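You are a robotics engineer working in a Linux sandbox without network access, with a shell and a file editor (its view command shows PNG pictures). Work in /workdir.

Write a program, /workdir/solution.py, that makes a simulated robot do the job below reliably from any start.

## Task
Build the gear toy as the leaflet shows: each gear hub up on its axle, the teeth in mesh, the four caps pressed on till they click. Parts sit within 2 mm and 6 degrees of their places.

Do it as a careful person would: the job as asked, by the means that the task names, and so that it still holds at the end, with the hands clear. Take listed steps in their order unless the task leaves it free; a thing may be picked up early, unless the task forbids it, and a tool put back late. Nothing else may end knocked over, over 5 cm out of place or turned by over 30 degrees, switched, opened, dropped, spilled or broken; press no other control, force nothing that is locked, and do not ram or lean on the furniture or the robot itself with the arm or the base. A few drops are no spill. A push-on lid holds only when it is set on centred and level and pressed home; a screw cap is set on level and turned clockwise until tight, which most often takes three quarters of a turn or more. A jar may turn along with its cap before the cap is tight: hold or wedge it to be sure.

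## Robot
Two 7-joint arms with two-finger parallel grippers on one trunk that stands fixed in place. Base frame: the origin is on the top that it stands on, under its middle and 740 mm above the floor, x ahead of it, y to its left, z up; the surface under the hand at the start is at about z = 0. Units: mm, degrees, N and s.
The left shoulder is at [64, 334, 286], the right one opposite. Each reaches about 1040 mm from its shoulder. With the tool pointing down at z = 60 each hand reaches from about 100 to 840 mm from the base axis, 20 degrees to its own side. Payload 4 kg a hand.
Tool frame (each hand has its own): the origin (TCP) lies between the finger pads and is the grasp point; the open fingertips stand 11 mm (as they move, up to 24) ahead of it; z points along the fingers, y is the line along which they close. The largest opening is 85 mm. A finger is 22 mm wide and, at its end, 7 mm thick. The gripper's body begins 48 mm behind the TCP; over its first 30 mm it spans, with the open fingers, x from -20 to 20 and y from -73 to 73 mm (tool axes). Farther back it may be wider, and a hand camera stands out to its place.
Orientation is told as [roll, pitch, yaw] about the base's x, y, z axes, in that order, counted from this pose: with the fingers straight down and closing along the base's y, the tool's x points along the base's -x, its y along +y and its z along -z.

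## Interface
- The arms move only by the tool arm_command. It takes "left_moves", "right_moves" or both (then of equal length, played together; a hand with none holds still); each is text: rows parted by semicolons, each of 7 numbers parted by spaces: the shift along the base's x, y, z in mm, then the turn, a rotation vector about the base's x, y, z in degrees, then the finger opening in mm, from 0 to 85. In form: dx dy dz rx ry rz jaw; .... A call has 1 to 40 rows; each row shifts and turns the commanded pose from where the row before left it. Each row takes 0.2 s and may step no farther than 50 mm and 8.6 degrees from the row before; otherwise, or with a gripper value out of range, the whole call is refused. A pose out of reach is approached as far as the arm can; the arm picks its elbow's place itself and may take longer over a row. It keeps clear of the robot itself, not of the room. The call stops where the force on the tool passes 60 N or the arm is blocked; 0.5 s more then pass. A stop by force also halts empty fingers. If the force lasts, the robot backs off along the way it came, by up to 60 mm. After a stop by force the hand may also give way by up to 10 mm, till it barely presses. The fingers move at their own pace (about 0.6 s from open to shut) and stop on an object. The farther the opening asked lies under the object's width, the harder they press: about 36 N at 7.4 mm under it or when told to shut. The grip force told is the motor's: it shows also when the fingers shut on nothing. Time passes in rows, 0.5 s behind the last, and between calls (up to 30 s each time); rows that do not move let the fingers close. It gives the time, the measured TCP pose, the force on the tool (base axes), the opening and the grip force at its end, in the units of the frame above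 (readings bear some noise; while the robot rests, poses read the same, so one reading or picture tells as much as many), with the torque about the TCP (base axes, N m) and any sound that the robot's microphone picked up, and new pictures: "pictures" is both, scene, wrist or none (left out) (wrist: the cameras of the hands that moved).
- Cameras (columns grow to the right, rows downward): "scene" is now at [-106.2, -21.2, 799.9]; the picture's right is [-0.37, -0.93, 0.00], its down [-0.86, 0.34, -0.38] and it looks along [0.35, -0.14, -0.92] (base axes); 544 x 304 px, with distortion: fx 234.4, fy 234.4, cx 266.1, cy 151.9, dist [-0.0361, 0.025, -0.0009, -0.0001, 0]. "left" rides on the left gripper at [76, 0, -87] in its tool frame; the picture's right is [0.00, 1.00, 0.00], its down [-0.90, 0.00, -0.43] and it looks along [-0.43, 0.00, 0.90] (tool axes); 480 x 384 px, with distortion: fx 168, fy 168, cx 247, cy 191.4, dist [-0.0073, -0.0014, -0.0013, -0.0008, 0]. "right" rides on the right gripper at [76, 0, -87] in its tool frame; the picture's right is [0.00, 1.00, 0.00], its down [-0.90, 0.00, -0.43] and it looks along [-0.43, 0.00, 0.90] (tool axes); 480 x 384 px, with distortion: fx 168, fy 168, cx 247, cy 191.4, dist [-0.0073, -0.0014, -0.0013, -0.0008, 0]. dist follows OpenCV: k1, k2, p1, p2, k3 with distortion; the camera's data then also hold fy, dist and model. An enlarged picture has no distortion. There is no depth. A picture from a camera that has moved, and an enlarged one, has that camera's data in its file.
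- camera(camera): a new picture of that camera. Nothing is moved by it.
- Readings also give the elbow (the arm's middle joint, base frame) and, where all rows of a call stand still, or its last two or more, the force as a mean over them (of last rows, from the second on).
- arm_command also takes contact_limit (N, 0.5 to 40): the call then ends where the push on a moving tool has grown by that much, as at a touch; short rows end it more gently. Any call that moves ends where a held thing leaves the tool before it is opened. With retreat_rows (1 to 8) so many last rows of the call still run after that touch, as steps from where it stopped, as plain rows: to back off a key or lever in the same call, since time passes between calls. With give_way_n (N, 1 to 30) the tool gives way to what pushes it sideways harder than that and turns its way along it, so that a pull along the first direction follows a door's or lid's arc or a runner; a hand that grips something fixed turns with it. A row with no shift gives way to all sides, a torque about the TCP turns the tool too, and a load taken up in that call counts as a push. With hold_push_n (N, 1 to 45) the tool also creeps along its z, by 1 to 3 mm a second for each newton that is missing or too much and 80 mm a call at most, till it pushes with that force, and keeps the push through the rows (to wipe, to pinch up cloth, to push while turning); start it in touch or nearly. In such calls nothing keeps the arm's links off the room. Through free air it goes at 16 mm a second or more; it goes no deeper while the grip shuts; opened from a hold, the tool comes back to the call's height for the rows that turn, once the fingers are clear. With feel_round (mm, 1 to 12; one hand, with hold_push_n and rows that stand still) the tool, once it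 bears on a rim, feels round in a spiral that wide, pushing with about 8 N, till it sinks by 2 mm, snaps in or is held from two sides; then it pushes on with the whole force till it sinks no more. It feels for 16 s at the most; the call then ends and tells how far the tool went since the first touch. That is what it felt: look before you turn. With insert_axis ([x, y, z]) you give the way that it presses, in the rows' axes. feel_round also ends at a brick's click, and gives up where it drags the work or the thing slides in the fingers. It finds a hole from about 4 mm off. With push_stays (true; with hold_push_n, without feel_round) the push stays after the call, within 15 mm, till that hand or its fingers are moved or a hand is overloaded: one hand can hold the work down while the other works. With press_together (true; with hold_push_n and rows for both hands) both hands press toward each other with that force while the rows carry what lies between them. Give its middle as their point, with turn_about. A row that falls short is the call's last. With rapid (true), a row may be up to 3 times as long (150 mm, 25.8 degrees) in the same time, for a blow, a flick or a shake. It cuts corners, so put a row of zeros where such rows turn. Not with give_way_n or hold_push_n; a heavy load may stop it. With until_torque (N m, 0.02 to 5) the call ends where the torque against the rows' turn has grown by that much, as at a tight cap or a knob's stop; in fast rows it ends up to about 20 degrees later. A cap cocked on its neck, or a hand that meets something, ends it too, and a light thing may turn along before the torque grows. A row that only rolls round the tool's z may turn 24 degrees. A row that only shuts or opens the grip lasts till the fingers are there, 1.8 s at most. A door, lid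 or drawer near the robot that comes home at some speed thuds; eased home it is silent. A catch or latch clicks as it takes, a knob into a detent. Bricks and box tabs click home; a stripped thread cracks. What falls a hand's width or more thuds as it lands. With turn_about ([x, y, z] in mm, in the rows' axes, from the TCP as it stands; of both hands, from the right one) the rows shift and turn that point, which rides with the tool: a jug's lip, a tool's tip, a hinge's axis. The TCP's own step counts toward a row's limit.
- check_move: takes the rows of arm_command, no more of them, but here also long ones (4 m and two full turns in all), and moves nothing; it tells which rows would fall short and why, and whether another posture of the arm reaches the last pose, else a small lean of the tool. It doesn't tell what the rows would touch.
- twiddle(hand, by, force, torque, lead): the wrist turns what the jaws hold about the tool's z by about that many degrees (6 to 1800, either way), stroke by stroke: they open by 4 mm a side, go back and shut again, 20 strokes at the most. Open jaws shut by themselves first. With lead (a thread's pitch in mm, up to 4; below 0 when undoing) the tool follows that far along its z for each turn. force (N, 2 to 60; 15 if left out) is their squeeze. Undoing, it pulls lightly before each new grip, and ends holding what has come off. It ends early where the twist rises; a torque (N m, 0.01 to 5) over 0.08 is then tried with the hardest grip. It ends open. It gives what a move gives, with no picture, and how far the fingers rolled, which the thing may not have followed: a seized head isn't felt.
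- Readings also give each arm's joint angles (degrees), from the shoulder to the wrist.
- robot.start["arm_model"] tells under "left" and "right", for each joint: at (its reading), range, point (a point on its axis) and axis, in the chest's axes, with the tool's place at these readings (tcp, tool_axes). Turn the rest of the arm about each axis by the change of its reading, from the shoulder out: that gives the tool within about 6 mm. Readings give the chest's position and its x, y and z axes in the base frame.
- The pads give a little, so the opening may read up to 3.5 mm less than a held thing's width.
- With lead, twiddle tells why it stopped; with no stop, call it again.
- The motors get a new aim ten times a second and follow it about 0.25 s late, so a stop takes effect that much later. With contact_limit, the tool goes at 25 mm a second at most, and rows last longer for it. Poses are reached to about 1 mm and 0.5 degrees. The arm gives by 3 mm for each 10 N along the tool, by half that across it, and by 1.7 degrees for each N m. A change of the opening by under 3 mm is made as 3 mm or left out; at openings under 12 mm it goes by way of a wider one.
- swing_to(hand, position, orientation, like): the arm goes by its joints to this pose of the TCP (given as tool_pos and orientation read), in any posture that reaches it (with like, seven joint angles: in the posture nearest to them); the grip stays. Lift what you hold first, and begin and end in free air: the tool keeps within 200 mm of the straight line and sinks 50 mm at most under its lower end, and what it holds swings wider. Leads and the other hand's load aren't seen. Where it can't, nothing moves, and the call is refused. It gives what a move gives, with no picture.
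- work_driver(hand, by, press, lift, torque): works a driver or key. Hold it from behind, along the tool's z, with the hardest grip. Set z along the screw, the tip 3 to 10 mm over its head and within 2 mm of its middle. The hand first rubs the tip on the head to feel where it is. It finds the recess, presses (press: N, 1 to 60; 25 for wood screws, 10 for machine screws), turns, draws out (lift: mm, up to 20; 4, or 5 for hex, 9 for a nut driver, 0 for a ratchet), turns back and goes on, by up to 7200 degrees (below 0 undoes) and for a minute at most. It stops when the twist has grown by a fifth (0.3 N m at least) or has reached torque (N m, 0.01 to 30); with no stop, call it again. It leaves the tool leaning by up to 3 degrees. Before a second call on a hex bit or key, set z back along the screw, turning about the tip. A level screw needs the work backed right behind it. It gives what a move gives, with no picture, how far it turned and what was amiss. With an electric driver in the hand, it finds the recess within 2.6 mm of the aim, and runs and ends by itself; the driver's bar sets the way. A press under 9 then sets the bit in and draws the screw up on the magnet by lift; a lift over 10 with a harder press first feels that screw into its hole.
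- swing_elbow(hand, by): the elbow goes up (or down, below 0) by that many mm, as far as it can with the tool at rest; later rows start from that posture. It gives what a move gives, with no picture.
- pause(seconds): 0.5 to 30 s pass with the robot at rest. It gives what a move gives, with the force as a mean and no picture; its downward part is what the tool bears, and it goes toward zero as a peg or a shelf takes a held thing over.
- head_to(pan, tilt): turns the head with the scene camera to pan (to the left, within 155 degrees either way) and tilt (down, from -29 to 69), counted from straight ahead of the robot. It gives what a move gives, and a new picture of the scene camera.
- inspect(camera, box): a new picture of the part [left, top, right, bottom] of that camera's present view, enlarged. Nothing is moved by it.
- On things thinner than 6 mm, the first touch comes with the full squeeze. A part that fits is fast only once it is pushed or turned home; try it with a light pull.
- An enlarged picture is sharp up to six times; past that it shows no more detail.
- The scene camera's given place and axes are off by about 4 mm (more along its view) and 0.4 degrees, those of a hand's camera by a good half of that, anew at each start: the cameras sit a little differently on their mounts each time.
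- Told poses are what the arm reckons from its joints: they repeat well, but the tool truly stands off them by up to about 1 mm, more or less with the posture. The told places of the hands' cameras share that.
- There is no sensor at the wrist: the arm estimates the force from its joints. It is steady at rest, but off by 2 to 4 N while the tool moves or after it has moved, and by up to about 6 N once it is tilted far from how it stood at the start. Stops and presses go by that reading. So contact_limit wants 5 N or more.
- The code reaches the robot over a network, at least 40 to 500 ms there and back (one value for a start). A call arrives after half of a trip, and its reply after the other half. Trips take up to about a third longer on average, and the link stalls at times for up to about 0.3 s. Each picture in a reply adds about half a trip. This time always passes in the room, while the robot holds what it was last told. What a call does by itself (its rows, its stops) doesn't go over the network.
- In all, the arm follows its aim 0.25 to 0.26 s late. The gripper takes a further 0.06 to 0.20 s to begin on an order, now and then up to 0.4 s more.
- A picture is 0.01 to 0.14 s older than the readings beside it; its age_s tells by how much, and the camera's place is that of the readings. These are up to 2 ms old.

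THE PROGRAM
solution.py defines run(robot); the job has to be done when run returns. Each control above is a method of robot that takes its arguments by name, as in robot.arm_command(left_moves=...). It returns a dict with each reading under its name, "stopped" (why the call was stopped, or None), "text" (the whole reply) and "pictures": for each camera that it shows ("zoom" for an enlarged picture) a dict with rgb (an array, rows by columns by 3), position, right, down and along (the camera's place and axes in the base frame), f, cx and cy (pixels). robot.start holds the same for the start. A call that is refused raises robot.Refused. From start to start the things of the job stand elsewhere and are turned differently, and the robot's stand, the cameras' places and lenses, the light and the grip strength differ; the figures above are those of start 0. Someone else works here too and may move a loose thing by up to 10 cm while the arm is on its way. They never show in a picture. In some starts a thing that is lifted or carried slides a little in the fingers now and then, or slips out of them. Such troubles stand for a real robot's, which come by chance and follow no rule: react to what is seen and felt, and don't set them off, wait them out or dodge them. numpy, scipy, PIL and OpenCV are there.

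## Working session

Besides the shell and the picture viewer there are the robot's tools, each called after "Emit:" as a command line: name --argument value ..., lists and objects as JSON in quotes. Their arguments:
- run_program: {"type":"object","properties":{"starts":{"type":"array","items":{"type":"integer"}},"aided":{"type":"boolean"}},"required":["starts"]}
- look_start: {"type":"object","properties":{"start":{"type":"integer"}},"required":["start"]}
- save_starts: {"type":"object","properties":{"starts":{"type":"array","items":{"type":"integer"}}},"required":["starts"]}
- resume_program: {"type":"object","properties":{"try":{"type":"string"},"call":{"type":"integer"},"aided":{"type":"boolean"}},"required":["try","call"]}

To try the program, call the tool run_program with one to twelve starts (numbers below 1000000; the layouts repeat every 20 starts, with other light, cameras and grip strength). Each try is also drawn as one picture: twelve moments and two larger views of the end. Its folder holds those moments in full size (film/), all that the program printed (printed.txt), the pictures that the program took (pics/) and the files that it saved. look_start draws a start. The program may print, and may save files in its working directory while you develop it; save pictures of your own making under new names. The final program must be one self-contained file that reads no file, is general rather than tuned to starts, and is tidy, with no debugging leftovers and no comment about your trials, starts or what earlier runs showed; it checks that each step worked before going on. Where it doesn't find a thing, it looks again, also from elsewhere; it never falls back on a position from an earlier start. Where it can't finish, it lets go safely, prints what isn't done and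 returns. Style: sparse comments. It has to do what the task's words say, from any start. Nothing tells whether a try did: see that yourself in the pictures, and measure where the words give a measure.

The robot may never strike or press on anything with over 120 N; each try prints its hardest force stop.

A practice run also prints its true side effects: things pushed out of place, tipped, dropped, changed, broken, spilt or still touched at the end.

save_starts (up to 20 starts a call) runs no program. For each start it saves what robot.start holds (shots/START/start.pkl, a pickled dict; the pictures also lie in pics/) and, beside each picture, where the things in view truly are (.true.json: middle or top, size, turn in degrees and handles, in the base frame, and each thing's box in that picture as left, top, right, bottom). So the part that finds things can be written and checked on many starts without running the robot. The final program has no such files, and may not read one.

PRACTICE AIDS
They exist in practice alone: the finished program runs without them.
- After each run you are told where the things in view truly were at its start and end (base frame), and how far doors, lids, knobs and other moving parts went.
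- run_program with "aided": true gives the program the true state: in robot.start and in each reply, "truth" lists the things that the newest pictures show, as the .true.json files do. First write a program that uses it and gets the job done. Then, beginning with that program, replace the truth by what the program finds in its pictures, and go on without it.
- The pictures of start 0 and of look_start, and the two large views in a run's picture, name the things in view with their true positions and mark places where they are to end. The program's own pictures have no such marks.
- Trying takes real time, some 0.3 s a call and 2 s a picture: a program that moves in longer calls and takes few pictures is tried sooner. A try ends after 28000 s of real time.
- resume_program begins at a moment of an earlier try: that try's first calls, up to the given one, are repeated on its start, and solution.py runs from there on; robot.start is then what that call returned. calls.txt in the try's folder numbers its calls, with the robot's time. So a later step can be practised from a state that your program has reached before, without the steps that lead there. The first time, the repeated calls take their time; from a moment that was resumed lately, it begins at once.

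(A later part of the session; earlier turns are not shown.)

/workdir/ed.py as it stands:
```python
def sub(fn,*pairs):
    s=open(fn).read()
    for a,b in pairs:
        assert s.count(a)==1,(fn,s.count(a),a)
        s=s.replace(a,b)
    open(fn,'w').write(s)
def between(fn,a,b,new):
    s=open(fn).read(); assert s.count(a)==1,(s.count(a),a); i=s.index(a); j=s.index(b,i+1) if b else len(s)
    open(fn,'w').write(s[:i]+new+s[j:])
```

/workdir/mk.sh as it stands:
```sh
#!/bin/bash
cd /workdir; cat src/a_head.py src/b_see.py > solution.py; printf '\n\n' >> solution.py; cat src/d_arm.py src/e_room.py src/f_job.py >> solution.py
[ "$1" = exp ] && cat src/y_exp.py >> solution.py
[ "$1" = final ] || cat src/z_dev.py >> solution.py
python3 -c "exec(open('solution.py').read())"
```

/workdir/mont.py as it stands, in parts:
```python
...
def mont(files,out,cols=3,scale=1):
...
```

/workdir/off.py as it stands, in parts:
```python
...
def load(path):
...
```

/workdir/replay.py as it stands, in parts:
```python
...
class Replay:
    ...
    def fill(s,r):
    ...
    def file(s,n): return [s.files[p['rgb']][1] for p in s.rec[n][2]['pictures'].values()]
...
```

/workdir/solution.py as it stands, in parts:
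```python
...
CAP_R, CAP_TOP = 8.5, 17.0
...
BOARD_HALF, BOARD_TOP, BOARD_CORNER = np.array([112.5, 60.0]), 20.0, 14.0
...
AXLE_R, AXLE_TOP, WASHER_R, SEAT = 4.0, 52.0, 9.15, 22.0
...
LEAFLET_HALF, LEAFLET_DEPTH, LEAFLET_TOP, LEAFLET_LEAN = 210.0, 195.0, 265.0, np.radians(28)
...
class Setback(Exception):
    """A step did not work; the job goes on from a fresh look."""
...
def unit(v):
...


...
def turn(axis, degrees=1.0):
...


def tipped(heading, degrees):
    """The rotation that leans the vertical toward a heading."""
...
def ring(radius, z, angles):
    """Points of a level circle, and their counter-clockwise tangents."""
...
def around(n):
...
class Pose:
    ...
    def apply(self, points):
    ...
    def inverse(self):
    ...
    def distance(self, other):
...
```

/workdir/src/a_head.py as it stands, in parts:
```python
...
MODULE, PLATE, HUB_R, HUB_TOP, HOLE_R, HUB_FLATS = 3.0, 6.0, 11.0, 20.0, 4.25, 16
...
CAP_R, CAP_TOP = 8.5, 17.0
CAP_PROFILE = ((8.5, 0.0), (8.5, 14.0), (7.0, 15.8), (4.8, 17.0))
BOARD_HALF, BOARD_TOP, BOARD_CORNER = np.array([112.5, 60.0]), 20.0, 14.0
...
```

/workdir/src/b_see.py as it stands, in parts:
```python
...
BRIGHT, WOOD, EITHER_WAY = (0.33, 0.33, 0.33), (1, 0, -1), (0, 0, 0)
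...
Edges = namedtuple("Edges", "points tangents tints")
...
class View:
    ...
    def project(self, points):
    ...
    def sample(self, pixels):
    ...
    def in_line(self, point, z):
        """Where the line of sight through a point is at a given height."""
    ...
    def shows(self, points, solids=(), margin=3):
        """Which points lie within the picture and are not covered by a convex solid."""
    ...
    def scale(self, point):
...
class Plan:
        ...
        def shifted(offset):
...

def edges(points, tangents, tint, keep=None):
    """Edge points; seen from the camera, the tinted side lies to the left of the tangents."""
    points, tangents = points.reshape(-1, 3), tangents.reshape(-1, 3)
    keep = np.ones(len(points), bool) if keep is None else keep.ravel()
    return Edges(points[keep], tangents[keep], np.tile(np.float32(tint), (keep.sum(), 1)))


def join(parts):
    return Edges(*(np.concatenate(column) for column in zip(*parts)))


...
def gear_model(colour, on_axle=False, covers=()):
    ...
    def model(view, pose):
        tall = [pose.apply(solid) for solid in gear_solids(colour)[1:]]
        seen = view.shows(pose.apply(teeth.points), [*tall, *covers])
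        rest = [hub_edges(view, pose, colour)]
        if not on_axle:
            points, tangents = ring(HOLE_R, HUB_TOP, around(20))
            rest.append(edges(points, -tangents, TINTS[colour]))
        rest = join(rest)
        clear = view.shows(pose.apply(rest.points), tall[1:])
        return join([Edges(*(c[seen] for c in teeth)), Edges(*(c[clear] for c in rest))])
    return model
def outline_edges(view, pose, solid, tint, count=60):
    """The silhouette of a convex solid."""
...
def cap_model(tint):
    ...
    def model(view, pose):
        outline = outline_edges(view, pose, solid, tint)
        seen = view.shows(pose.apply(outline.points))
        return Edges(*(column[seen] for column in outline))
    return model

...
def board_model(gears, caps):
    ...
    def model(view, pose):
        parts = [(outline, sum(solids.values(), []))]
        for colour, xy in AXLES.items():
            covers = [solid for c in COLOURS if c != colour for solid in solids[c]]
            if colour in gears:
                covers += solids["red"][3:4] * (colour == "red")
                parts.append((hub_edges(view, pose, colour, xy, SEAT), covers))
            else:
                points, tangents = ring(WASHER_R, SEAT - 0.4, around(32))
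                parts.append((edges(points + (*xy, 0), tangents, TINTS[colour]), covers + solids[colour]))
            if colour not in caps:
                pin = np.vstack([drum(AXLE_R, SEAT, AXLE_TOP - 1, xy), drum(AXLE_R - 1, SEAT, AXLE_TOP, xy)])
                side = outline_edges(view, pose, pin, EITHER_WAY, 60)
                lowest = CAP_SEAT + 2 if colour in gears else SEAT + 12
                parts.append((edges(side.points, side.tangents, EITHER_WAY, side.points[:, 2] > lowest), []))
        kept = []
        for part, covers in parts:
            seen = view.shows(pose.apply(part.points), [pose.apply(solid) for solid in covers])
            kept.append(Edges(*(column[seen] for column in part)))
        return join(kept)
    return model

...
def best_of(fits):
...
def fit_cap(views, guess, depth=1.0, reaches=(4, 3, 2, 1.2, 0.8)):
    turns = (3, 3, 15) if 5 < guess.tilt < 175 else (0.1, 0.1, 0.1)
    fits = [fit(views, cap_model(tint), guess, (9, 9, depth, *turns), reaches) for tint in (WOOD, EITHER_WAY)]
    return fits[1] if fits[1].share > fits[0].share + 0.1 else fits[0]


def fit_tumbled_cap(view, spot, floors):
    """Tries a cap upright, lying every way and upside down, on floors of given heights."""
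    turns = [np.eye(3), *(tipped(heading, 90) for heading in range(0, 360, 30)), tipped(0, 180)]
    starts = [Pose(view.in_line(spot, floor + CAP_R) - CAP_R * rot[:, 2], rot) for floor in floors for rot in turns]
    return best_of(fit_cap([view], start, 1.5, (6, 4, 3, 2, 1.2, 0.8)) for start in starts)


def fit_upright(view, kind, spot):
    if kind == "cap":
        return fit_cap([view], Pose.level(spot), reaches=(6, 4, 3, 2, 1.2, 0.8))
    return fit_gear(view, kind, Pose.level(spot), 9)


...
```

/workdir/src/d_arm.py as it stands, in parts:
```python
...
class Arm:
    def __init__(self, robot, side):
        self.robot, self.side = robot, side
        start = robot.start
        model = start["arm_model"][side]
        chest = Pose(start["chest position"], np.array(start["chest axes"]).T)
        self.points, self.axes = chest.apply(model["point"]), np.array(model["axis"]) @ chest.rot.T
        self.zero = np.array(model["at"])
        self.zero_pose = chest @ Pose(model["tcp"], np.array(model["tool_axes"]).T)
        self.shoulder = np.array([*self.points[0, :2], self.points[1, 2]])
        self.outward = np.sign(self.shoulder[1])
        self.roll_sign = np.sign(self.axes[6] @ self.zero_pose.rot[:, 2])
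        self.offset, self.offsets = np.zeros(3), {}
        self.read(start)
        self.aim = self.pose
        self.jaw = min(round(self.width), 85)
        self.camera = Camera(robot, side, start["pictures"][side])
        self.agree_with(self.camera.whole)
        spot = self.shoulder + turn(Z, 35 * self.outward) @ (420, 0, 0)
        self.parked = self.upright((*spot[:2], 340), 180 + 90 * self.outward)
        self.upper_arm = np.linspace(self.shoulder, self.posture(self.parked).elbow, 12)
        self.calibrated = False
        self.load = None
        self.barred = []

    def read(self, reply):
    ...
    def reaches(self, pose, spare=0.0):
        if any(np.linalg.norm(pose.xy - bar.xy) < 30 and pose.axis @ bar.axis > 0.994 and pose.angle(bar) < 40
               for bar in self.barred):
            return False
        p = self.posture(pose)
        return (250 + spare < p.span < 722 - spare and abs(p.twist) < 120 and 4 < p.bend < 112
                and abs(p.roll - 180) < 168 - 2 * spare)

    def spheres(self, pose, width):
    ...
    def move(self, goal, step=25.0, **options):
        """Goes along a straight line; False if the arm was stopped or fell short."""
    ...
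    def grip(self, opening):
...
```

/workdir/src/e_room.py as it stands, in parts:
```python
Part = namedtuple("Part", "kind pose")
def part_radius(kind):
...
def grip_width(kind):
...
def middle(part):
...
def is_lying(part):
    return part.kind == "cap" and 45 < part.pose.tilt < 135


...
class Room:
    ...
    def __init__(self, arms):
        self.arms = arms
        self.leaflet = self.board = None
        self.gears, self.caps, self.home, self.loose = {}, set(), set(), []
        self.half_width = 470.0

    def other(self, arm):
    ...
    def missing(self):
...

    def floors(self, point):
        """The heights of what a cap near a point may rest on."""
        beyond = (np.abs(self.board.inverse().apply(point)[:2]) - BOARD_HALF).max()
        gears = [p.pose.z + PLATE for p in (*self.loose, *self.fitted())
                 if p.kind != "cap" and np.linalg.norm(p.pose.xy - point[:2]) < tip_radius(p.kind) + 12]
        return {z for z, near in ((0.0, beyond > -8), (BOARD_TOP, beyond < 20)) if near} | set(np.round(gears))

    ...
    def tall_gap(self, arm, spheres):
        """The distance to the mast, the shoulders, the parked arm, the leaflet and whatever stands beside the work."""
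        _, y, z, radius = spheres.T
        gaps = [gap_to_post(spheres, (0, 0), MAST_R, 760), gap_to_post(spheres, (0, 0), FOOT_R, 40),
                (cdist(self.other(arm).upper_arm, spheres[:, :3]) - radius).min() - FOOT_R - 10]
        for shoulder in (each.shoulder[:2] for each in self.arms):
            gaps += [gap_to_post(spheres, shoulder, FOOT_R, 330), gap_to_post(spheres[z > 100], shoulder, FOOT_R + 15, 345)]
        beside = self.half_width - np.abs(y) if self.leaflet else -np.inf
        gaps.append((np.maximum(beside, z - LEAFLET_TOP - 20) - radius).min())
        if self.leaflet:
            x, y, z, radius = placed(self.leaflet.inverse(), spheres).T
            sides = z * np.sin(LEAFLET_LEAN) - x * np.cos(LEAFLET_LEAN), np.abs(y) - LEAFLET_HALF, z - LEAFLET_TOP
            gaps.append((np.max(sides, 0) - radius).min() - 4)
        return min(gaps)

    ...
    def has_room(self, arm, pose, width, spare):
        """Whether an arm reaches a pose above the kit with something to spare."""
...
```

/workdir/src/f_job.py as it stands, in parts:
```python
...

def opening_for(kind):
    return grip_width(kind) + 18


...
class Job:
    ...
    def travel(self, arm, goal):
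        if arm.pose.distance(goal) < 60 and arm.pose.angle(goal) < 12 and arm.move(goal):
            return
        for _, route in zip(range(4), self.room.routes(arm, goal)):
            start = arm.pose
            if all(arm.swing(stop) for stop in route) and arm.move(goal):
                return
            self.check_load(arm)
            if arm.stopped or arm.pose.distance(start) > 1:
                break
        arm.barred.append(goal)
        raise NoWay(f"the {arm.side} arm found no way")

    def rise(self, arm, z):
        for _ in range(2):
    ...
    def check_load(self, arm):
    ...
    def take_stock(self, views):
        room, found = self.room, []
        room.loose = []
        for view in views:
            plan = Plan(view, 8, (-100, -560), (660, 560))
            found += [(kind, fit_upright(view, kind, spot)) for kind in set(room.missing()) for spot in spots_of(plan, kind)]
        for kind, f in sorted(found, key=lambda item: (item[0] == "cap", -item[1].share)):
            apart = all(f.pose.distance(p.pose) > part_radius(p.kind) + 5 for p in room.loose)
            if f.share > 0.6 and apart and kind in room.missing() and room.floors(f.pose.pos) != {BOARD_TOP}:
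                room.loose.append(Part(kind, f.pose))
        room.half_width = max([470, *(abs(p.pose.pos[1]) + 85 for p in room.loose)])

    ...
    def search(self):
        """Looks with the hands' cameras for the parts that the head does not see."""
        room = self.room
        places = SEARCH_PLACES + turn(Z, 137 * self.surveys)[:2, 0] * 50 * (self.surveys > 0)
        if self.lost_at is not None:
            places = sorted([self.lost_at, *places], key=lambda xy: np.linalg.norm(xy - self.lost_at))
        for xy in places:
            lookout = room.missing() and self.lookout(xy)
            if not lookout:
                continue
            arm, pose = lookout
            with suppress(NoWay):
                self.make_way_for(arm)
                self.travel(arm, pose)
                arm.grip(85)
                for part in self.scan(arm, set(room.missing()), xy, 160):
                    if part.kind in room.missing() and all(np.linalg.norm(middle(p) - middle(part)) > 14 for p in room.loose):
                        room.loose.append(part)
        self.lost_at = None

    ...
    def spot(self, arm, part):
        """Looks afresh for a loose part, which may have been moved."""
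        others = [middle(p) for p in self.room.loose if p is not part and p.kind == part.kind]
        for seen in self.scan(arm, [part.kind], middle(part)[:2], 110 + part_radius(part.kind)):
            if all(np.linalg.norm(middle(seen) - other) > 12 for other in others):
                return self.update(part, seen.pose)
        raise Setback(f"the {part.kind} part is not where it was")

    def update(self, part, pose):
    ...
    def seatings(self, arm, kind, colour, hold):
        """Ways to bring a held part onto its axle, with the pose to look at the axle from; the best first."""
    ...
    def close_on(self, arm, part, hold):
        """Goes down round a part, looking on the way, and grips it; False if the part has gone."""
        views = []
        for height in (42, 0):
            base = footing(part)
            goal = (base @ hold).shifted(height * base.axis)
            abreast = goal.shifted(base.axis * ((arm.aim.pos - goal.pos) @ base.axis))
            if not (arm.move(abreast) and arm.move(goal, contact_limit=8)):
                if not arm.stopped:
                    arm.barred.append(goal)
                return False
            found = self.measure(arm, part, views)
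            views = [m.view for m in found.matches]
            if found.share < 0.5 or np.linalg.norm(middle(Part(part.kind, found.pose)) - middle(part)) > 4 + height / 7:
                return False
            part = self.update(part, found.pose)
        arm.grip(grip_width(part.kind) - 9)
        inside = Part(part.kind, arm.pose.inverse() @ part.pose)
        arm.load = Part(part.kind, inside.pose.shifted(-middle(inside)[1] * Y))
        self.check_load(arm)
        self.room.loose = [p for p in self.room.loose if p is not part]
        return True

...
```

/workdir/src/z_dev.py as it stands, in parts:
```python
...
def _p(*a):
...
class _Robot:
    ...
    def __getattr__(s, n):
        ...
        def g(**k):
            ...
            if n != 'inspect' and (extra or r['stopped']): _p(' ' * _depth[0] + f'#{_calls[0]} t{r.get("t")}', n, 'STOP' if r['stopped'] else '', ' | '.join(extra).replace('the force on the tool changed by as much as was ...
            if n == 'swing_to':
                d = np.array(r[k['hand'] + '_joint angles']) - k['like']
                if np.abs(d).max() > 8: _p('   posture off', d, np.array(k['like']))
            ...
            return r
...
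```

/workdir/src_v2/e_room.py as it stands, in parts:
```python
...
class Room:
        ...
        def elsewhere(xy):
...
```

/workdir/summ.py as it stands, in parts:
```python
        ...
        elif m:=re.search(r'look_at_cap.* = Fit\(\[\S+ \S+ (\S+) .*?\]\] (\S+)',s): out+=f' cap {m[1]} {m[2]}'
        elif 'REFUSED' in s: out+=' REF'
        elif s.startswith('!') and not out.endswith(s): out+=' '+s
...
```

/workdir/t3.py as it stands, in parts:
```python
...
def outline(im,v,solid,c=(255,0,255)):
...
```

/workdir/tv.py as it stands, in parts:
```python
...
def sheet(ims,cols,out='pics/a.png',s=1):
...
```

```bash
cd /workdir && python3 - <<'E'
exec(open('ed.py').read())
F='src/f_job.py'
sub('src/d_arm.py',
("        self.barred = []\n","        self.barred, self.blocked = [], []\n"),
("""               for bar in self.barred):
""","""               for bar in self.barred) or any(np.linalg.norm(pose.xy - xy) < 60 for xy in self.blocked):
"""))
sub('src/e_room.py',
("""    return part.kind == "cap" and 45 < part.pose.tilt < 135""","""    return part.kind == "cap" and 20 < part.pose.tilt < 165"""),
("""        self.half_width = 470.0
""","""        self.refuted = []
        self.half_width = 470.0
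"""),
("""    def floors(self, point):""","""    def wall(self):
        return self.leaflet.pos[0] + LEAFLET_DEPTH

    def admits(self, part):
        \"\"\"Whether something seen may be a missing part: it is on the table, and is not one that is known.\"\"\"
        xy = middle(part)[:2]
        return (part.kind in self.missing() and xy[0] < self.wall() - 15
                and all(np.linalg.norm(xy - middle(p)[:2]) > 12 for p in self.loose if p.kind == part.kind))

    def floors(self, point):"""),
("the parked arm, the leaflet and whatever stands beside the work.","the parked arm, the leaflet, the wall and what stands aside."),
("        _, y, z, radius = spheres.T\n","        x, y, z, radius = spheres.T\n"),
("""        if self.leaflet:
""","""        if self.leaflet:
            gaps.append(self.wall() - (x + radius).max())
"""))
sub(F,
("""            self.check_load(arm)
            if arm.stopped or arm.pose.distance(start) > 1:
                break
""","""            self.check_load(arm)
            if arm.stopped:
                arm.blocked.append(goal.xy)
                raise Setback(f"the {arm.side} arm met something")
            if arm.pose.distance(start) > 1:
                break
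"""),
("""            apart = all(f.pose.distance(p.pose) > part_radius(p.kind) + 5 for p in room.loose)
            if f.share > 0.6 and apart and kind in room.missing() and room.floors(f.pose.pos) != {BOARD_TOP}:
                room.loose.append(Part(kind, f.pose))
""","""            part = Part(kind, f.pose)
            apart = all(f.pose.distance(p.pose) > part_radius(p.kind) + 5 for p in room.loose)
            doubted = any(f.pose.distance(pose) < 15 for pose in room.refuted)
            if f.share > 0.6 and apart and not doubted and room.admits(part) and room.floors(f.pose.pos) != {BOARD_TOP}:
                room.loose.append(part)
"""),
("""                    if part.kind in room.missing() and all(np.linalg.norm(middle(p) - middle(part)) > 14 for p in room.loose):
""","""                    if room.admits(part):
"""),
("""        raise Setback(f"the {part.kind} part is not where it was")
""","""        self.room.refuted.append(part.pose)
        raise Setback(f"the {part.kind} part is not where it was")
"""),
("""        inside = Part(part.kind, arm.pose.inverse() @ part.pose)
        arm.load = Part(part.kind, inside.pose.shifted(-middle(inside)[1] * Y))
""","""        arm.load = squared(Part(part.kind, arm.pose.inverse() @ part.pose))
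"""),
("""def opening_for(kind):""",'''def squared(part):
    """Where the shutting fingers bring a part that is given in the tool's frame."""
    axis = part.pose.axis
    rot = turn(np.cross(axis, unit(axis * (1, 0, 1))), np.degrees(1)) @ part.pose.rot
    return Part(part.kind, Pose(middle(part) * (1, 0, 1) - CAP_R * rot[:, 2], rot))


def opening_for(kind):'''))
between('src/b_see.py',"def fit_tumbled_cap(","def fit_upright(",'''def right_way_round(view, pose):
    """Whether a cap's end that faces the camera is dark in the middle just if it is the open one."""
    top_shows = unit(view.pose.pos - pose.pos) @ pose.axis
    end = ring(np.array([[2.0], [6.3]]), CAP_TOP * (top_shows > 0), around(12))[0]
    inner, outer = np.median(view.sample(view.project(pose.apply(end)))[..., 0], 1)
    return abs(top_shows) < 0.3 or (inner < 0.6 * outer) == (top_shows < 0)


def fit_tumbled_cap(view, spot, floors):
    """Tries a cap upright, lying every way, on its shoulder and upside down, on floors of given heights."""
    turns = [tipped(0, 0), tipped(0, 180), *(tipped(h, tilt) for h in range(0, 360, 30) for tilt in (90, 140))]
    starts = [Pose(view.in_line(spot, floor + CAP_R) - CAP_R * rot[:, 2], rot) for floor in floors for rot in turns]
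    return best_of(fit_cap([view], start, 1.5, (6, 4, 3, 2, 1.2, 0.8)) for start in starts)


''')
sub('src/b_see.py',
("""        outline = outline_edges(view, pose, solid, tint)
        seen = view.shows(pose.apply(outline.points))
        return Edges(*(column[seen] for column in outline))
""","""        parts = [outline_edges(view, pose, solid, tint)]
        if unit(view.pose.pos - pose.pos) @ pose.axis < -0.3:
            parts.append(edges(*ring(AXLE_R, 0, around(20)), BRIGHT))
        parts = join(parts)
        return kept(parts, view.shows(pose.apply(parts.points)))
"""),
("""def join(parts):""","""def kept(part, keep):
    return Edges(*(column[keep] for column in part))


def join(parts):"""),
("""    keep = np.ones(len(points), bool) if keep is None else keep.ravel()
    return Edges(points[keep], tangents[keep], np.tile(np.float32(tint), (keep.sum(), 1)))
""","""    return Edges(points, tangents, np.tile(np.float32(tint), (len(points), 1)))
"""),
("def edges(points, tangents, tint, keep=None):","def edges(points, tangents, tint):"),
("join([Edges(*(c[seen] for c in teeth)), Edges(*(c[clear] for c in rest))])","join([kept(teeth, seen), kept(rest, clear)])"),
("(edges(side.points, side.tangents, EITHER_WAY, side.points[:, 2] > lowest), [])","(kept(side, side.points[:, 2] > lowest), [])"),
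("""        kept = []
        for part, covers in parts:
            seen = view.shows(pose.apply(part.points), [pose.apply(solid) for solid in covers])
            kept.append(Edges(*(column[seen] for column in part)))
        return join(kept)
""","""        return join(kept(part, view.shows(pose.apply(part.points), map(pose.apply, covers))) for part, covers in parts)
"""),
("""    return fits[1] if fits[1].share > fits[0].share + 0.1 else fits[0]
""","""    found = fits[1] if fits[1].share > fits[0].share + 0.1 else fits[0]
    return found if right_way_round(views[-1], found.pose) else found._replace(share=0.5 * found.share)
"""))
E
./mk.sh && cat > capt.py <<'E'
from replay import *
import sys,time,re
np.set_printoptions(precision=2,suppress=True)
g={}; exec(open('solution.py').read().split('# ---- development only')[0],g)
run=sys.argv[1]; R=Replay(run); txt=open(run+'/trace.txt').read()
err={m[1]:g['nudged'](g['Pose'](),np.array((m[2]+' '+m[3]).split(),float)) for m in re.finditer(r'> calibrate (\w+)[\s\S]*?< calibrate +\[(.*?)\] \[(.*?)\]',txt)}
for m in list(re.finditer(r'#(\d+) > identify (\w+) cap \[(.*?)\]',txt))[int(sys.argv[2]):int(sys.argv[3])]:
    v=g['View'](R.fill(R.rec[int(m[1])+1][2])['pictures']['zoom'],err[m[2]]); s=np.array(m[3].split(),float); t=time.time()
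    u=g['fit_upright'](v,'cap',s); f=g['fit_tumbled_cap'](v,s,{0})
    print(m[1],f'up {u.share:.2f} | {f.share:.2f}',f.pose.apply((0,0,8.5)),f'tilt {f.pose.tilt:.0f} head {g["bearing"](f.pose.axis):.0f}',round(time.time()-t,1))
E
python3 capt.py runs/018_start35 0 12;  python3 capt.py runs/018_start35 52 60
```

```text
166 up 1.00 | 1.00 [223.02 251.58   8.66] tilt 0 head -78 1.2
193 up 0.97 | 0.97 [429.35  17.06   8.52] tilt 0 head -113 1.2
223 up 1.00 | 1.00 [423.46 263.11   9.  ] tilt 0 head -178 1.2
250 up 1.00 | 1.00 [ 139.73 -311.19    8.93] tilt 0 head -176 1.1
280 up 0.43 | 0.97 [ 165.02 -295.72   10.08] tilt 49 head 77 1.1
285 up 0.70 | 0.89 [ 166.17 -297.03   11.17] tilt 140 head -110 1.3
290 up 0.30 | 0.93 [ 165.44 -297.26   10.01] tilt 140 head -111 1.1
295 up 0.58 | 0.88 [ 166.15 -297.23   10.96] tilt 140 head -110 1.1
300 up 0.30 | 0.94 [ 165.46 -297.52    9.95] tilt 140 head -111 1.1
305 up 0.58 | 0.89 [ 166.31 -297.25   11.41] tilt 140 head -110 1.1
310 up 0.30 | 0.94 [ 165.38 -297.5     9.75] tilt 140 head -111 1.1
315 up 0.63 | 0.89 [ 166.16 -297.16   11.18] tilt 140 head -110 1.1
583 up 0.33 | 0.89 [ 166.05 -297.48   10.93] tilt 140 head -112 1.2
588 up 0.55 | 0.86 [ 166.44 -297.09   11.39] tilt 140 head -110 1.2
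593 up 0.30 | 0.93 [ 165.24 -297.28    9.84] tilt 140 head -111 1.2
598 up 0.58 | 0.89 [ 166.28 -297.27   11.05] tilt 140 head -110 1.2
603 up 0.30 | 0.92 [ 167.27 -296.2    15.2 ] tilt 51 head 80 1.2
608 up 0.63 | 0.88 [ 166.1  -297.4    11.15] tilt 140 head -110 1.2
616 up 0.27 | 0.92 [ 163.17 -296.7     9.29] tilt 99 head -79 1.2
625 up 0.42 | 0.95 [ 165.5  -297.39    9.84] tilt 141 head -110 1.4
```

```bash
cd /workdir && python3 - <<'E'
exec(open('ed.py').read())
between('src/b_see.py',"def right_way_round(","def fit_tumbled_cap(",'''def stray_dark(view, pose):
    """The share of a cap's face in the picture that is as dark as its hole, but lies elsewhere."""
    grid = np.array(list(product(np.linspace(-1, 1, 9), repeat=2)))
    sight = unit(pose.apply(CAP_R * Z) - view.pose.pos)
    across = unit(np.cross(sight, view.pose.rot[:, 0]))
    points = pose.apply(CAP_R * Z) + 7.5 * grid[np.hypot(*grid.T) <= 1] @ [across, np.cross(sight, across)]
    red = view.sample(view.project(points)[None])[0, :, 0]
    dark = red < 0.3 * np.percentile(red, 80)
    if sight @ pose.axis > 0.1:
        dark &= np.linalg.norm(np.cross(points - pose.pos, sight), axis=1) > HOLE_R + 1
    return dark.mean()


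''')
sub('src/b_see.py',("""    return found if right_way_round(views[-1], found.pose) else found._replace(share=0.5 * found.share)
""","""    return found._replace(share=found.share - min(2 * stray_dark(views[-1], found.pose), 0.2))
"""),("ring(AXLE_R, 0, around(20))","ring(HOLE_R, 0, around(20))"),("turns = (3, 3, 15) if","turns = (10, 10, 15) if"))
sub('capt.py',("for m in list(","import tv,cv2; ims=[]\nfor m in list("))
open('capt.py','a').write('''    c=v.project(f.pose.apply((0,0,8.5))); h=16*v.scale(f.pose.pos); k=150/h
    im=cv2.warpAffine(v.image.astype('u1'),np.array([[k,0,150-c[0]*k],[0,k,150-c[1]*k]]),(300,300),flags=cv2.INTER_CUBIC)
    for u in v.project(f.pose.apply(g['cap_model'](g['WOOD'])(v,f.pose).points)): cv2.circle(im,tuple(np.round((u-c)*k+150).astype(int)),1,(255,0,255),-1)
    ims.append(im)
tv.sheet(ims[:10],5)
''')
E
./mk.sh; python3 capt.py runs/018_start35 0 3;  python3 capt.py runs/018_start35 56 60; python3 capt.py runs/018_start35 3 8; 
```

```text
166 up 1.00 | 1.00 [223.02 251.58   8.66] tilt 0 head -78 1.2
193 up 0.97 | 0.97 [429.35  17.06   8.52] tilt 0 head -113 1.1
223 up 1.00 | 1.00 [423.46 263.11   9.  ] tilt 0 head -178 1.1
603 up 0.30 | 1.00 [ 165.18 -295.38   10.64] tilt 42 head 72 1.2
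608 up 0.43 | 1.00 [ 165.86 -297.92    9.96] tilt 139 head -110 1.3
616 up 0.27 | 0.88 [ 162.98 -296.58    9.15] tilt 100 head -78 1.4
625 up 0.42 | 1.00 [ 165.5  -297.36    9.76] tilt 139 head -110 1.4
250 up 1.00 | 1.00 [ 139.73 -311.19    8.93] tilt 0 head -176 1.2
280 up 0.23 | 1.00 [ 165.55 -297.46   10.38] tilt 139 head -110 1.1
285 up 0.50 | 1.00 [ 166.05 -297.3    10.55] tilt 139 head -110 1.1
290 up 0.30 | 1.00 [ 165.42 -297.24    9.97] tilt 139 head -110 1.2
295 up 0.38 | 1.00 [ 165.83 -297.88    9.48] tilt 139 head -110 1.2
```

View /workdir/pics/a.png

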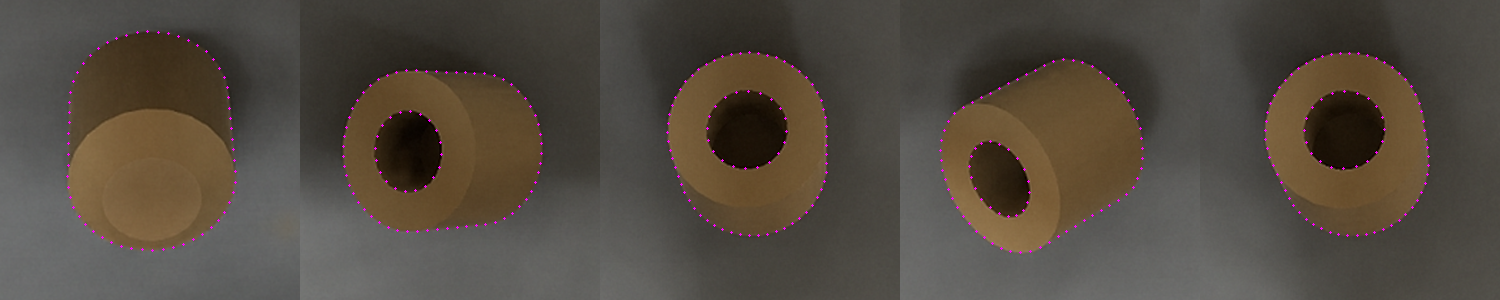

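```bash
cd /workdir && python3 - <<'E'
exec(open('ed.py').read())
sub('src/a_head.py',("CAP_PROFILE = ((8.5, 0.0), (8.5, 14.0), (7.0, 15.8), (4.8, 17.0))","CAP_PROFILE = ((8.5, 0.0), (8.5, 14.0), (5.0, 17.0))\nCAP_RESTS = np.array([0, 90, 139.5, 180])"))
between('src/b_see.py',"def fit_tumbled_cap(","def fit_upright(",'''def fit_tumbled_cap(view, spot, floors):
    """Tries a cap in each way that it can rest, on floors of given heights."""
    turns = [tipped(heading, tilt) for tilt in CAP_RESTS for heading in (range(0, 360, 30) if tilt % 180 else [0])]
    starts = [Pose(view.in_line(spot, floor + CAP_R) - CAP_R * rot[:, 2], rot) for floor in floors for rot in turns]
    fits = [fit_cap([view], start, 1.5, (6, 4, 3, 2, 1.2, 0.8)) for start in starts]
    return max(fits, key=lambda f: f.share - min(np.abs(CAP_RESTS - f.pose.tilt).min() / 100, 0.15))


''')
E
./mk.sh; python3 capt.py runs/018_start35 0 3;  python3 capt.py runs/018_start35 55 62; 
cat > src/y_exp.py <<'E'


_rng = np.random.default_rng(); _drops = Counter(); _aim = Job.aim_at_axle
_PLAN = {'red': 1, 'yellow': 2, 'blue': 2, 'green': 2, 'cap': 2}
def _aim_at_axle(self, arm, colour):
    kind = arm.load.kind
    if _drops[kind, colour] >= _PLAN[kind]:
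        return _aim(self, arm, colour)
    _drops[kind, colour] += 1
    seating = self.seatings(arm, kind, colour, arm.load.pose.inverse())[0]
    self.travel(arm, seating.look)
    for _ in range(50):
        xy = self.room.board.apply((*(_rng.uniform(-1, 1, 2) * (BOARD_HALF + 25)), 0))[:2]
        goal = Pose((*xy, arm.aim.z + _rng.uniform(0, 20)), arm.aim.rot)
        if self.room.has_room(arm, goal, 50, 10) and all(self.room.has_room(arm, goal.shifted(k * (arm.aim.pos - goal.pos)), 50, 4) for k in (0.3, 0.6)): break
    else: goal = arm.aim
    arm.move(goal)
    _p('DROP', kind, self.room.board.inverse().apply(goal.pos))
    arm.grip(grip_width(kind) + 14); arm.jaw = grip_width(kind) - 9
    self.robot.pause(seconds=2)
    self.check_load(arm)
Job.aim_at_axle = _aim_at_axle
E
python3 - <<'E'
exec(open('ed.py').read())
sub('src/z_dev.py',("            if n == 'swing_to':\n","""            if r.get('truth') and n == 'head_to': _p('   TRUTH', '; '.join(f"{t['name']} {[round(v) for v in t['centre']]} t{t.get('tilt')}" for t in r['truth'] if 'gear' in t['name'] or 'cap' in t['name']))
            if n == 'swing_to':
"""))
sub('summ.py',("        elif 'REFUSED' in s","        elif s.startswith('DROP'): out+=' DROP'+str([round(float(v)) for v in s[s.index('[')+1:-1].split()[:2]])\n        elif 'REFUSED' in s"))
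E
./mk.sh exp
```

```text
166 up 1.00 | 1.00 [223.02 251.58   8.66] tilt 0 head -78 1.5
193 up 0.97 | 0.97 [429.35  17.06   8.52] tilt 0 head -113 1.1
223 up 1.00 | 1.00 [423.46 263.11   9.  ] tilt 0 head -178 1.4
598 up 0.38 | 1.00 [ 166.13 -297.57   10.33] tilt 139 head -110 1.5
603 up 0.30 | 1.00 [ 165.31 -297.43   10.19] tilt 139 head -110 1.3
608 up 0.43 | 1.00 [ 165.97 -297.68   10.5 ] tilt 139 head -110 1.3
616 up 0.32 | 0.94 [ 164.13 -297.53   10.61] tilt 139 head -110 1.3
625 up 0.42 | 1.00 [ 165.49 -297.45   10.17] tilt 139 head -110 1.3
631 up 0.30 | 1.00 [ 166.15 -297.24   10.46] tilt 139 head -110 1.3
636 up 0.30 | 1.00 [ 165.73 -297.57   10.  ] tilt 139 head -110 1.3
```

Emit:
run_program --starts '[1,7,9]' --aided true

```text
start 1: the program ran to its end; ended at 254 s after 147 calls; force stops 0; side effects: none; picture: runs/019_start1/film.png
truly, at the start (base frame, mm): gear board middle [291.0, 27.0, 26.0], turned -103.0 degrees; red gear middle [381.0, -167.0, 17.0], turned 22.0 degrees; yellow gear middle [152.0, -163.0, 10.0], turned 114.0 degrees; blue gear middle [250.0, 281.0, 10.0], turned -66.0 degrees; green gear middle [484.0, 185.0, 10.0], turned 75.0 degrees; axle cap middle [422.0, 142.0, 9.0], turned 1.0 degrees; axle cap middle [241.0, 185.0, 9.0], turned 128.0 degrees; axle cap middle [484.0, 39.0, 9.0], turned -177.0 degrees; axle cap middle [300.0, -187.0, 9.0], turned 88.0 degrees; leaflet middle [629.0, 50.0, 133.0], turned -90.0 degrees; top plate middle [375.0, 535.0, 24.0], turned -86.0 degrees
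truly, at the end (base frame, mm): gear board middle [291.0, 27.0, 26.0], turned -103.0 degrees; red gear middle [365.0, 91.0, 37.0], turned -101.0 degrees; yellow gear middle [152.0, -163.0, 10.0], turned 114.0 degrees; blue gear middle [250.0, 281.0, 10.0], turned -66.0 degrees; green gear middle [484.0, 185.0, 10.0], turned 75.0 degrees; axle cap middle [422.0, 142.0, 9.0], turned 1.0 degrees; axle cap middle [241.0, 185.0, 9.0], turned 128.0 degrees; axle cap middle [484.0, 39.0, 9.0], turned -177.0 degrees; axle cap middle [300.0, -187.0, 9.0], turned 88.0 degrees; lantern rib middle [410.0, 673.0, 75.0], turned -90.0 degrees; lantern rib middle [365.0, 673.0, 75.0], turned -90.0 degrees; lantern rib middle [320.0, 673.0, 75.0], turned -90.0 degrees; top plate middle [375.0, 535.0, 24.0], turned -86.0 degrees; white base middle [311.0, -825.0, 18.0], turned -92.0 degrees; leaflet middle [629.0, 850.0, 133.0], turned -90.0 degrees
Setback: the red part is not in the fingers
Setback: no hand gets at the red part
Setback: no hand gets at the red part
Setback: no hand gets at the red part
Setback: no hand gets at the red part
Setback: no hand gets at the red part
Setback: no hand gets at the red part
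Not done: the red gear, the yellow gear, the blue gear, the green gear, the red gear's cap, the yellow gear's cap, the blue gear's cap, the green gear's cap
calls 147 time 253.8 cpu 26

start 7: the program ran to its end; ended at 1038 s after 536 calls; force stops 0; side effects: none; picture: runs/019_start7/film.png
truly, at the start (base frame, mm): gear board middle [366.0, 103.0, 26.0], turned -91.0 degrees; red gear middle [229.0, -46.0, 17.0], turned 178.0 degrees; yellow gear middle [492.0, -161.0, 10.0], turned -145.0 degrees; blue gear middle [235.0, 173.0, 10.0], turned 94.0 degrees; green gear middle [336.0, 309.0, 10.0], turned -170.0 degrees; axle cap middle [384.0, 443.0, 9.0], turned 85.0 degrees; axle cap middle [229.0, 294.0, 9.0], turned -78.0 degrees; axle cap middle [488.0, 156.0, 9.0], turned 114.0 degrees; axle cap middle [330.0, -205.0, 9.0], turned -91.0 degrees; leaflet middle [629.0, 100.0, 133.0], turned -90.0 degrees; top plate middle [375.0, 585.0, 24.0], turned -86.0 degrees
truly, at the end (base frame, mm): gear board middle [366.0, 103.0, 26.0], turned -91.0 degrees; red gear middle [362.0, 164.0, 39.0], turned -91.0 degrees; yellow gear middle [286.0, -47.0, 14.0], turned 34.0 degrees; blue gear middle [235.0, 173.0, 10.0], turned 94.0 degrees; green gear middle [336.0, 309.0, 10.0], turned -170.0 degrees; axle cap middle [384.0, 443.0, 9.0], turned 85.0 degrees; axle cap middle [229.0, 294.0, 9.0], turned -78.0 degrees; axle cap middle [488.0, 156.0, 9.0], turned 114.0 degrees; lantern rib middle [410.0, 723.0, 75.0], turned -90.0 degrees; lantern rib middle [365.0, 723.0, 75.0], turned -90.0 degrees; top plate middle [375.0, 585.0, 24.0], turned -86.0 degrees; white base middle [311.0, -775.0, 18.0], turned -92.0 degrees; white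 base middle [219.0, -775.0, 18.0], turned -88.0 degrees
Setback: the red part is not in the fingers
Setback: the yellow part is not in the fingers
Setback: no yellow part is to be seen
Setback: no yellow part is to be seen
Setback: no yellow part is to be seen
Setback: no yellow part is to be seen
Setback: no yellow part is to be seen
Setback: no yellow part is to be seen
Setback: no yellow part is to be seen
Not done: the yellow gear, the blue gear, the green gear, the red gear's cap, the yellow gear's cap, the blue gear's cap, the green gear's cap
calls 536 time 1037.7 cpu 70

start 9: the program ran to its end; ended at 1202 s after 557 calls; force stops 0; side effects: none; picture: runs/019_start9/film.png
truly, at the start (base frame, mm): gear board middle [201.0, 61.0, 26.0], turned 32.0 degrees; red gear middle [441.0, -173.0, 17.0], turned -116.0 degrees; yellow gear middle [311.0, -125.0, 10.0], turned -117.0 degrees; blue gear middle [495.0, 345.0, 10.0], turned 104.0 degrees; green gear middle [465.0, 59.0, 10.0], turned -84.0 degrees; axle cap middle [432.0, 231.0, 9.0], turned -171.0 degrees; axle cap middle [392.0, 126.0, 9.0], turned -15.0 degrees; axle cap middle [350.0, -213.0, 9.0], turned -100.0 degrees; axle cap middle [182.0, -133.0, 9.0], turned -114.0 degrees; leaflet middle [631.0, 65.0, 133.0], turned -91.0 degrees; top plate middle [375.0, 535.0, 24.0], turned -86.0 degrees
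truly, at the end (base frame, mm): gear board middle [200.0, 61.0, 26.0], turned 32.0 degrees; red gear middle [152.0, 23.0, 39.0], turned 32.0 degrees; yellow gear middle [344.0, -64.0, 10.0], turned 22.0 degrees; blue gear middle [495.0, 345.0, 10.0], turned 104.0 degrees; green gear middle [465.0, 59.0, 10.0], turned -84.0 degrees; axle cap middle [432.0, 231.0, 9.0], turned -171.0 degrees; axle cap middle [392.0, 126.0, 9.0], turned -15.0 degrees; axle cap middle [350.0, -213.0, 9.0], turned -100.0 degrees; axle cap middle [182.0, -133.0, 9.0], turned -114.0 degrees; lantern rib middle [410.0, 673.0, 75.0], turned -90.0 degrees; lantern rib middle [365.0, 673.0, 75.0], turned -90.0 degrees; lantern rib middle [320.0, 673.0, 75.0], turned -90.0 degrees; top plate middle [375.0, 535.0, 24.0], turned -86.0 degrees; white base middle [311.0, -825.0, 18.0], turned -92.0 degrees; leaflet middle [629.0, 850.0, 133.0], turned -90.0 degrees; lantern base middle [335.0, 850.0, 78.0], turned -90.0 degrees
Setback: the red part is not in the fingers
Setback: the yellow part is not in the fingers
Setback: the yellow part is not in the fingers
Setback: no yellow part is to be seen
Setback: no yellow part is to be seen
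Setback: no yellow part is to be seen
Setback: no yellow part is to be seen
Setback: no yellow part is to be seen
Setback: no yellow part is to be seen
Not done: the yellow gear, the blue gear, the green gear, the red gear's cap, the yellow gear's cap, the blue gear's cap, the green gear's cap
calls 557 time 1201.4 cpu 83
```

```bash
cd /workdir; python3 summ.py runs/019* | cut -c1-300 | awk '!s[substr($0,6,60)]++'; grep -h TRUTH runs/019*/trace.txt | uniq | cut -c1-130 | awk '!s[$0]++' | head; python3 - <<'E'
from replay import *
from mont import mont
import re
f=[]
for run,k in (('019_start1','red'),('019_start7','yellow'),('019_start9','yellow')):
    R=Replay('runs/'+run); t=open(f'runs/{run}/trace.txt').read()
    t=t[t.rindex('DROP'):]
    ns=[int(m[1])+1 for m in re.finditer(r'#(\d+) > identify \w+ '+k,t)][:2]
    f+=[R.file(n)[0] for n in (ns+ns)[:2]]; print(ns)
mont(f,'pics/a.png',3,0.9)
E
```

```text
== runs/019_start1
S
 #40 red: id0.99 c DROP[-81, 58] ! the red part is not in the fingers => z23.4 y133 0.05 S
 #75 red: ! no hand gets at the red part => z29.0 y-72 0.03 S
 #89 red: ! no hand gets at the red part => z22.6 y-112 0.05 S
 #103 red: ! no hand gets at the red part => z22.9 y116 0.06 S
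 #117 red: ! no hand gets at the red part => z23.9 y116 0.05 S
 #131 red: ! no hand gets at the red part => z22.0 y120 0.04 S
 #145 red: ! no hand gets at the red part
== runs/019_start7
 #39 red: id1.00 c DROP[80, -25] ! the red part is not in the fingers => z23.1 y-49 0.01 S id(1.00 z21.31 [-0.36 -0.16])
 #76 red: id(0.98 z20.90 [-0.23  0.12]) c L(1.00 -0.09 -0.85 32.65) 25.1 L(0.97 z47.4 y-90) 0.4 => z23.0 y-90 1.00
 #105 yel: id1.00 c DROP[110, -79] ! the yellow part is not in the fingers => z27.4 y-106 0.05 S id(0.25 z33.55 [ 41.85 -27.64]) id(0.59 z18.21 [ 44.44 -21.33])
 #186 yel: ! no yellow part is to be seen => z27.8 y-97 0.03 S id(0.60 z18.51 [ 44.5  -21.43])
 #245 yel: ! no yellow part is to be seen => z26.5 y-100 0.05 S
 #299 yel: ! no yellow part is to be seen => z21.4 y-96 0.06 S id(0.60 z18.06 [ 44.42 -21.38])
 #358 yel: ! no yellow part is to be seen => z27.7 y-99 0.07 S id(0.61 z18.67 [ 44.46 -21.39]) id(0.32 z51.68 [ 43.86 -24.92])
 #420 yel: ! no yellow part is to be seen => z23.2 y-90 0.07 S id(0.60 z19.24 [ 44.24 -20.8 ])
 #477 yel: ! no yellow part is to be seen => z28.0 y-104 0.05 S id(0.61 z18.08 [ 44.45 -21.39])
 #534 yel: ! no yellow part is to be seen
== runs/019_start9
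 #40 red: id1.00 c id1.00 id1.00 c DROP[-114, -77] ! the red part is not in the fingers => z30.0 y64 0.00 S
 #88 red: id(1.00 z12.24 [16.93  3.73]) id(1.00 z11.99 [16.89  4.1 ]) c L(1.00 -0.22 0.33 32.55) 24.6 L(1.00 z46.9 y32) 0.5 => z22.5 y32 1.00
 #125 yel: id1.00 c SLIP ! the yellow part is not in the fingers => z23.8 y32 0.05 S id(0.66 z16.04 [ 0.27 -0.37])
 #164 yel: id(0.66 z15.61 [ 0.11 -0.21]) c ! the yellow part is not in the fingers => z27.6 y43 0.05 S id(0.64 z15.72 [ 0.03 -0.24]) id(0.62 z16.03 [-0.27 -0.28]) id(0.63 z16.17 [ 0.14 -0.19])
 #242 yel: ! no yellow part is to be seen => z28.8 y18 0.04 S id(0.61 z15.90 [ 0.11 -0.18])
 #303 yel: ! no yellow part is to be seen => z27.7 y41 0.04 S id(0.65 z16.53 [ 0.09 -0.19]) id(0.61 z15.57 [ 0.01 -0.16])
 #367 yel: ! no yellow part is to be seen => z26.3 y21 0.06 S id(0.63 z16.25 [-0.05 -0.17])
 #430 yel: ! no yellow part is to be seen => z27.9 y41 0.05 S id(0.63 z15.82 [ 0.21 -0.24])
 #489 yel: ! no yellow part is to be seen => z27.6 y42 0.04 S id(0.64 z16.29 [ 0.18 -0.28]) id(0.64 z15.63 [-0.11 -0.21])
   TRUTH gear board [291, 27, 26] t0; red gear [381, -167, 17] t0; yellow gear [152, -163, 10] t0; blue gear [250, 281, 10] t0; gr
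   TRUTH gear board [291, 27, 26] t0; red gear [365, 91, 37] t0; yellow gear [152, -163, 10] t0; blue gear [250, 281, 10] t0; gree
   TRUTH gear board [366, 103, 26] t0; red gear [229, -46, 17] t0; yellow gear [492, -161, 10] t0; blue gear [235, 173, 10] t0; gr
   TRUTH gear board [366, 103, 26] t0; red gear [338, 23, 37] t0; yellow gear [492, -161, 10] t0; blue gear [235, 173, 10] t0; gre
   TRUTH gear board [366, 103, 26] t0; red gear [362, 164, 39] t0; yellow gear [286, -47, 14] t131; blue gear [235, 173, 10] t0; g
   TRUTH gear board [201, 61, 26] t0; red gear [441, -173, 17] t0; yellow gear [311, -125, 10] t0; blue gear [495, 345, 10] t0; gr
   TRUTH gear board [201, 61, 26] t0; red gear [147, -78, 27] t18; yellow gear [311, -125, 10] t0; blue gear [495, 345, 10] t0; gr
   TRUTH gear board [200, 61, 26] t0; red gear [152, 23, 39] t0; yellow gear [344, -64, 10] t180; blue gear [495, 345, 10] t0; gre
[]
[152, 165]
[134, 164]
```

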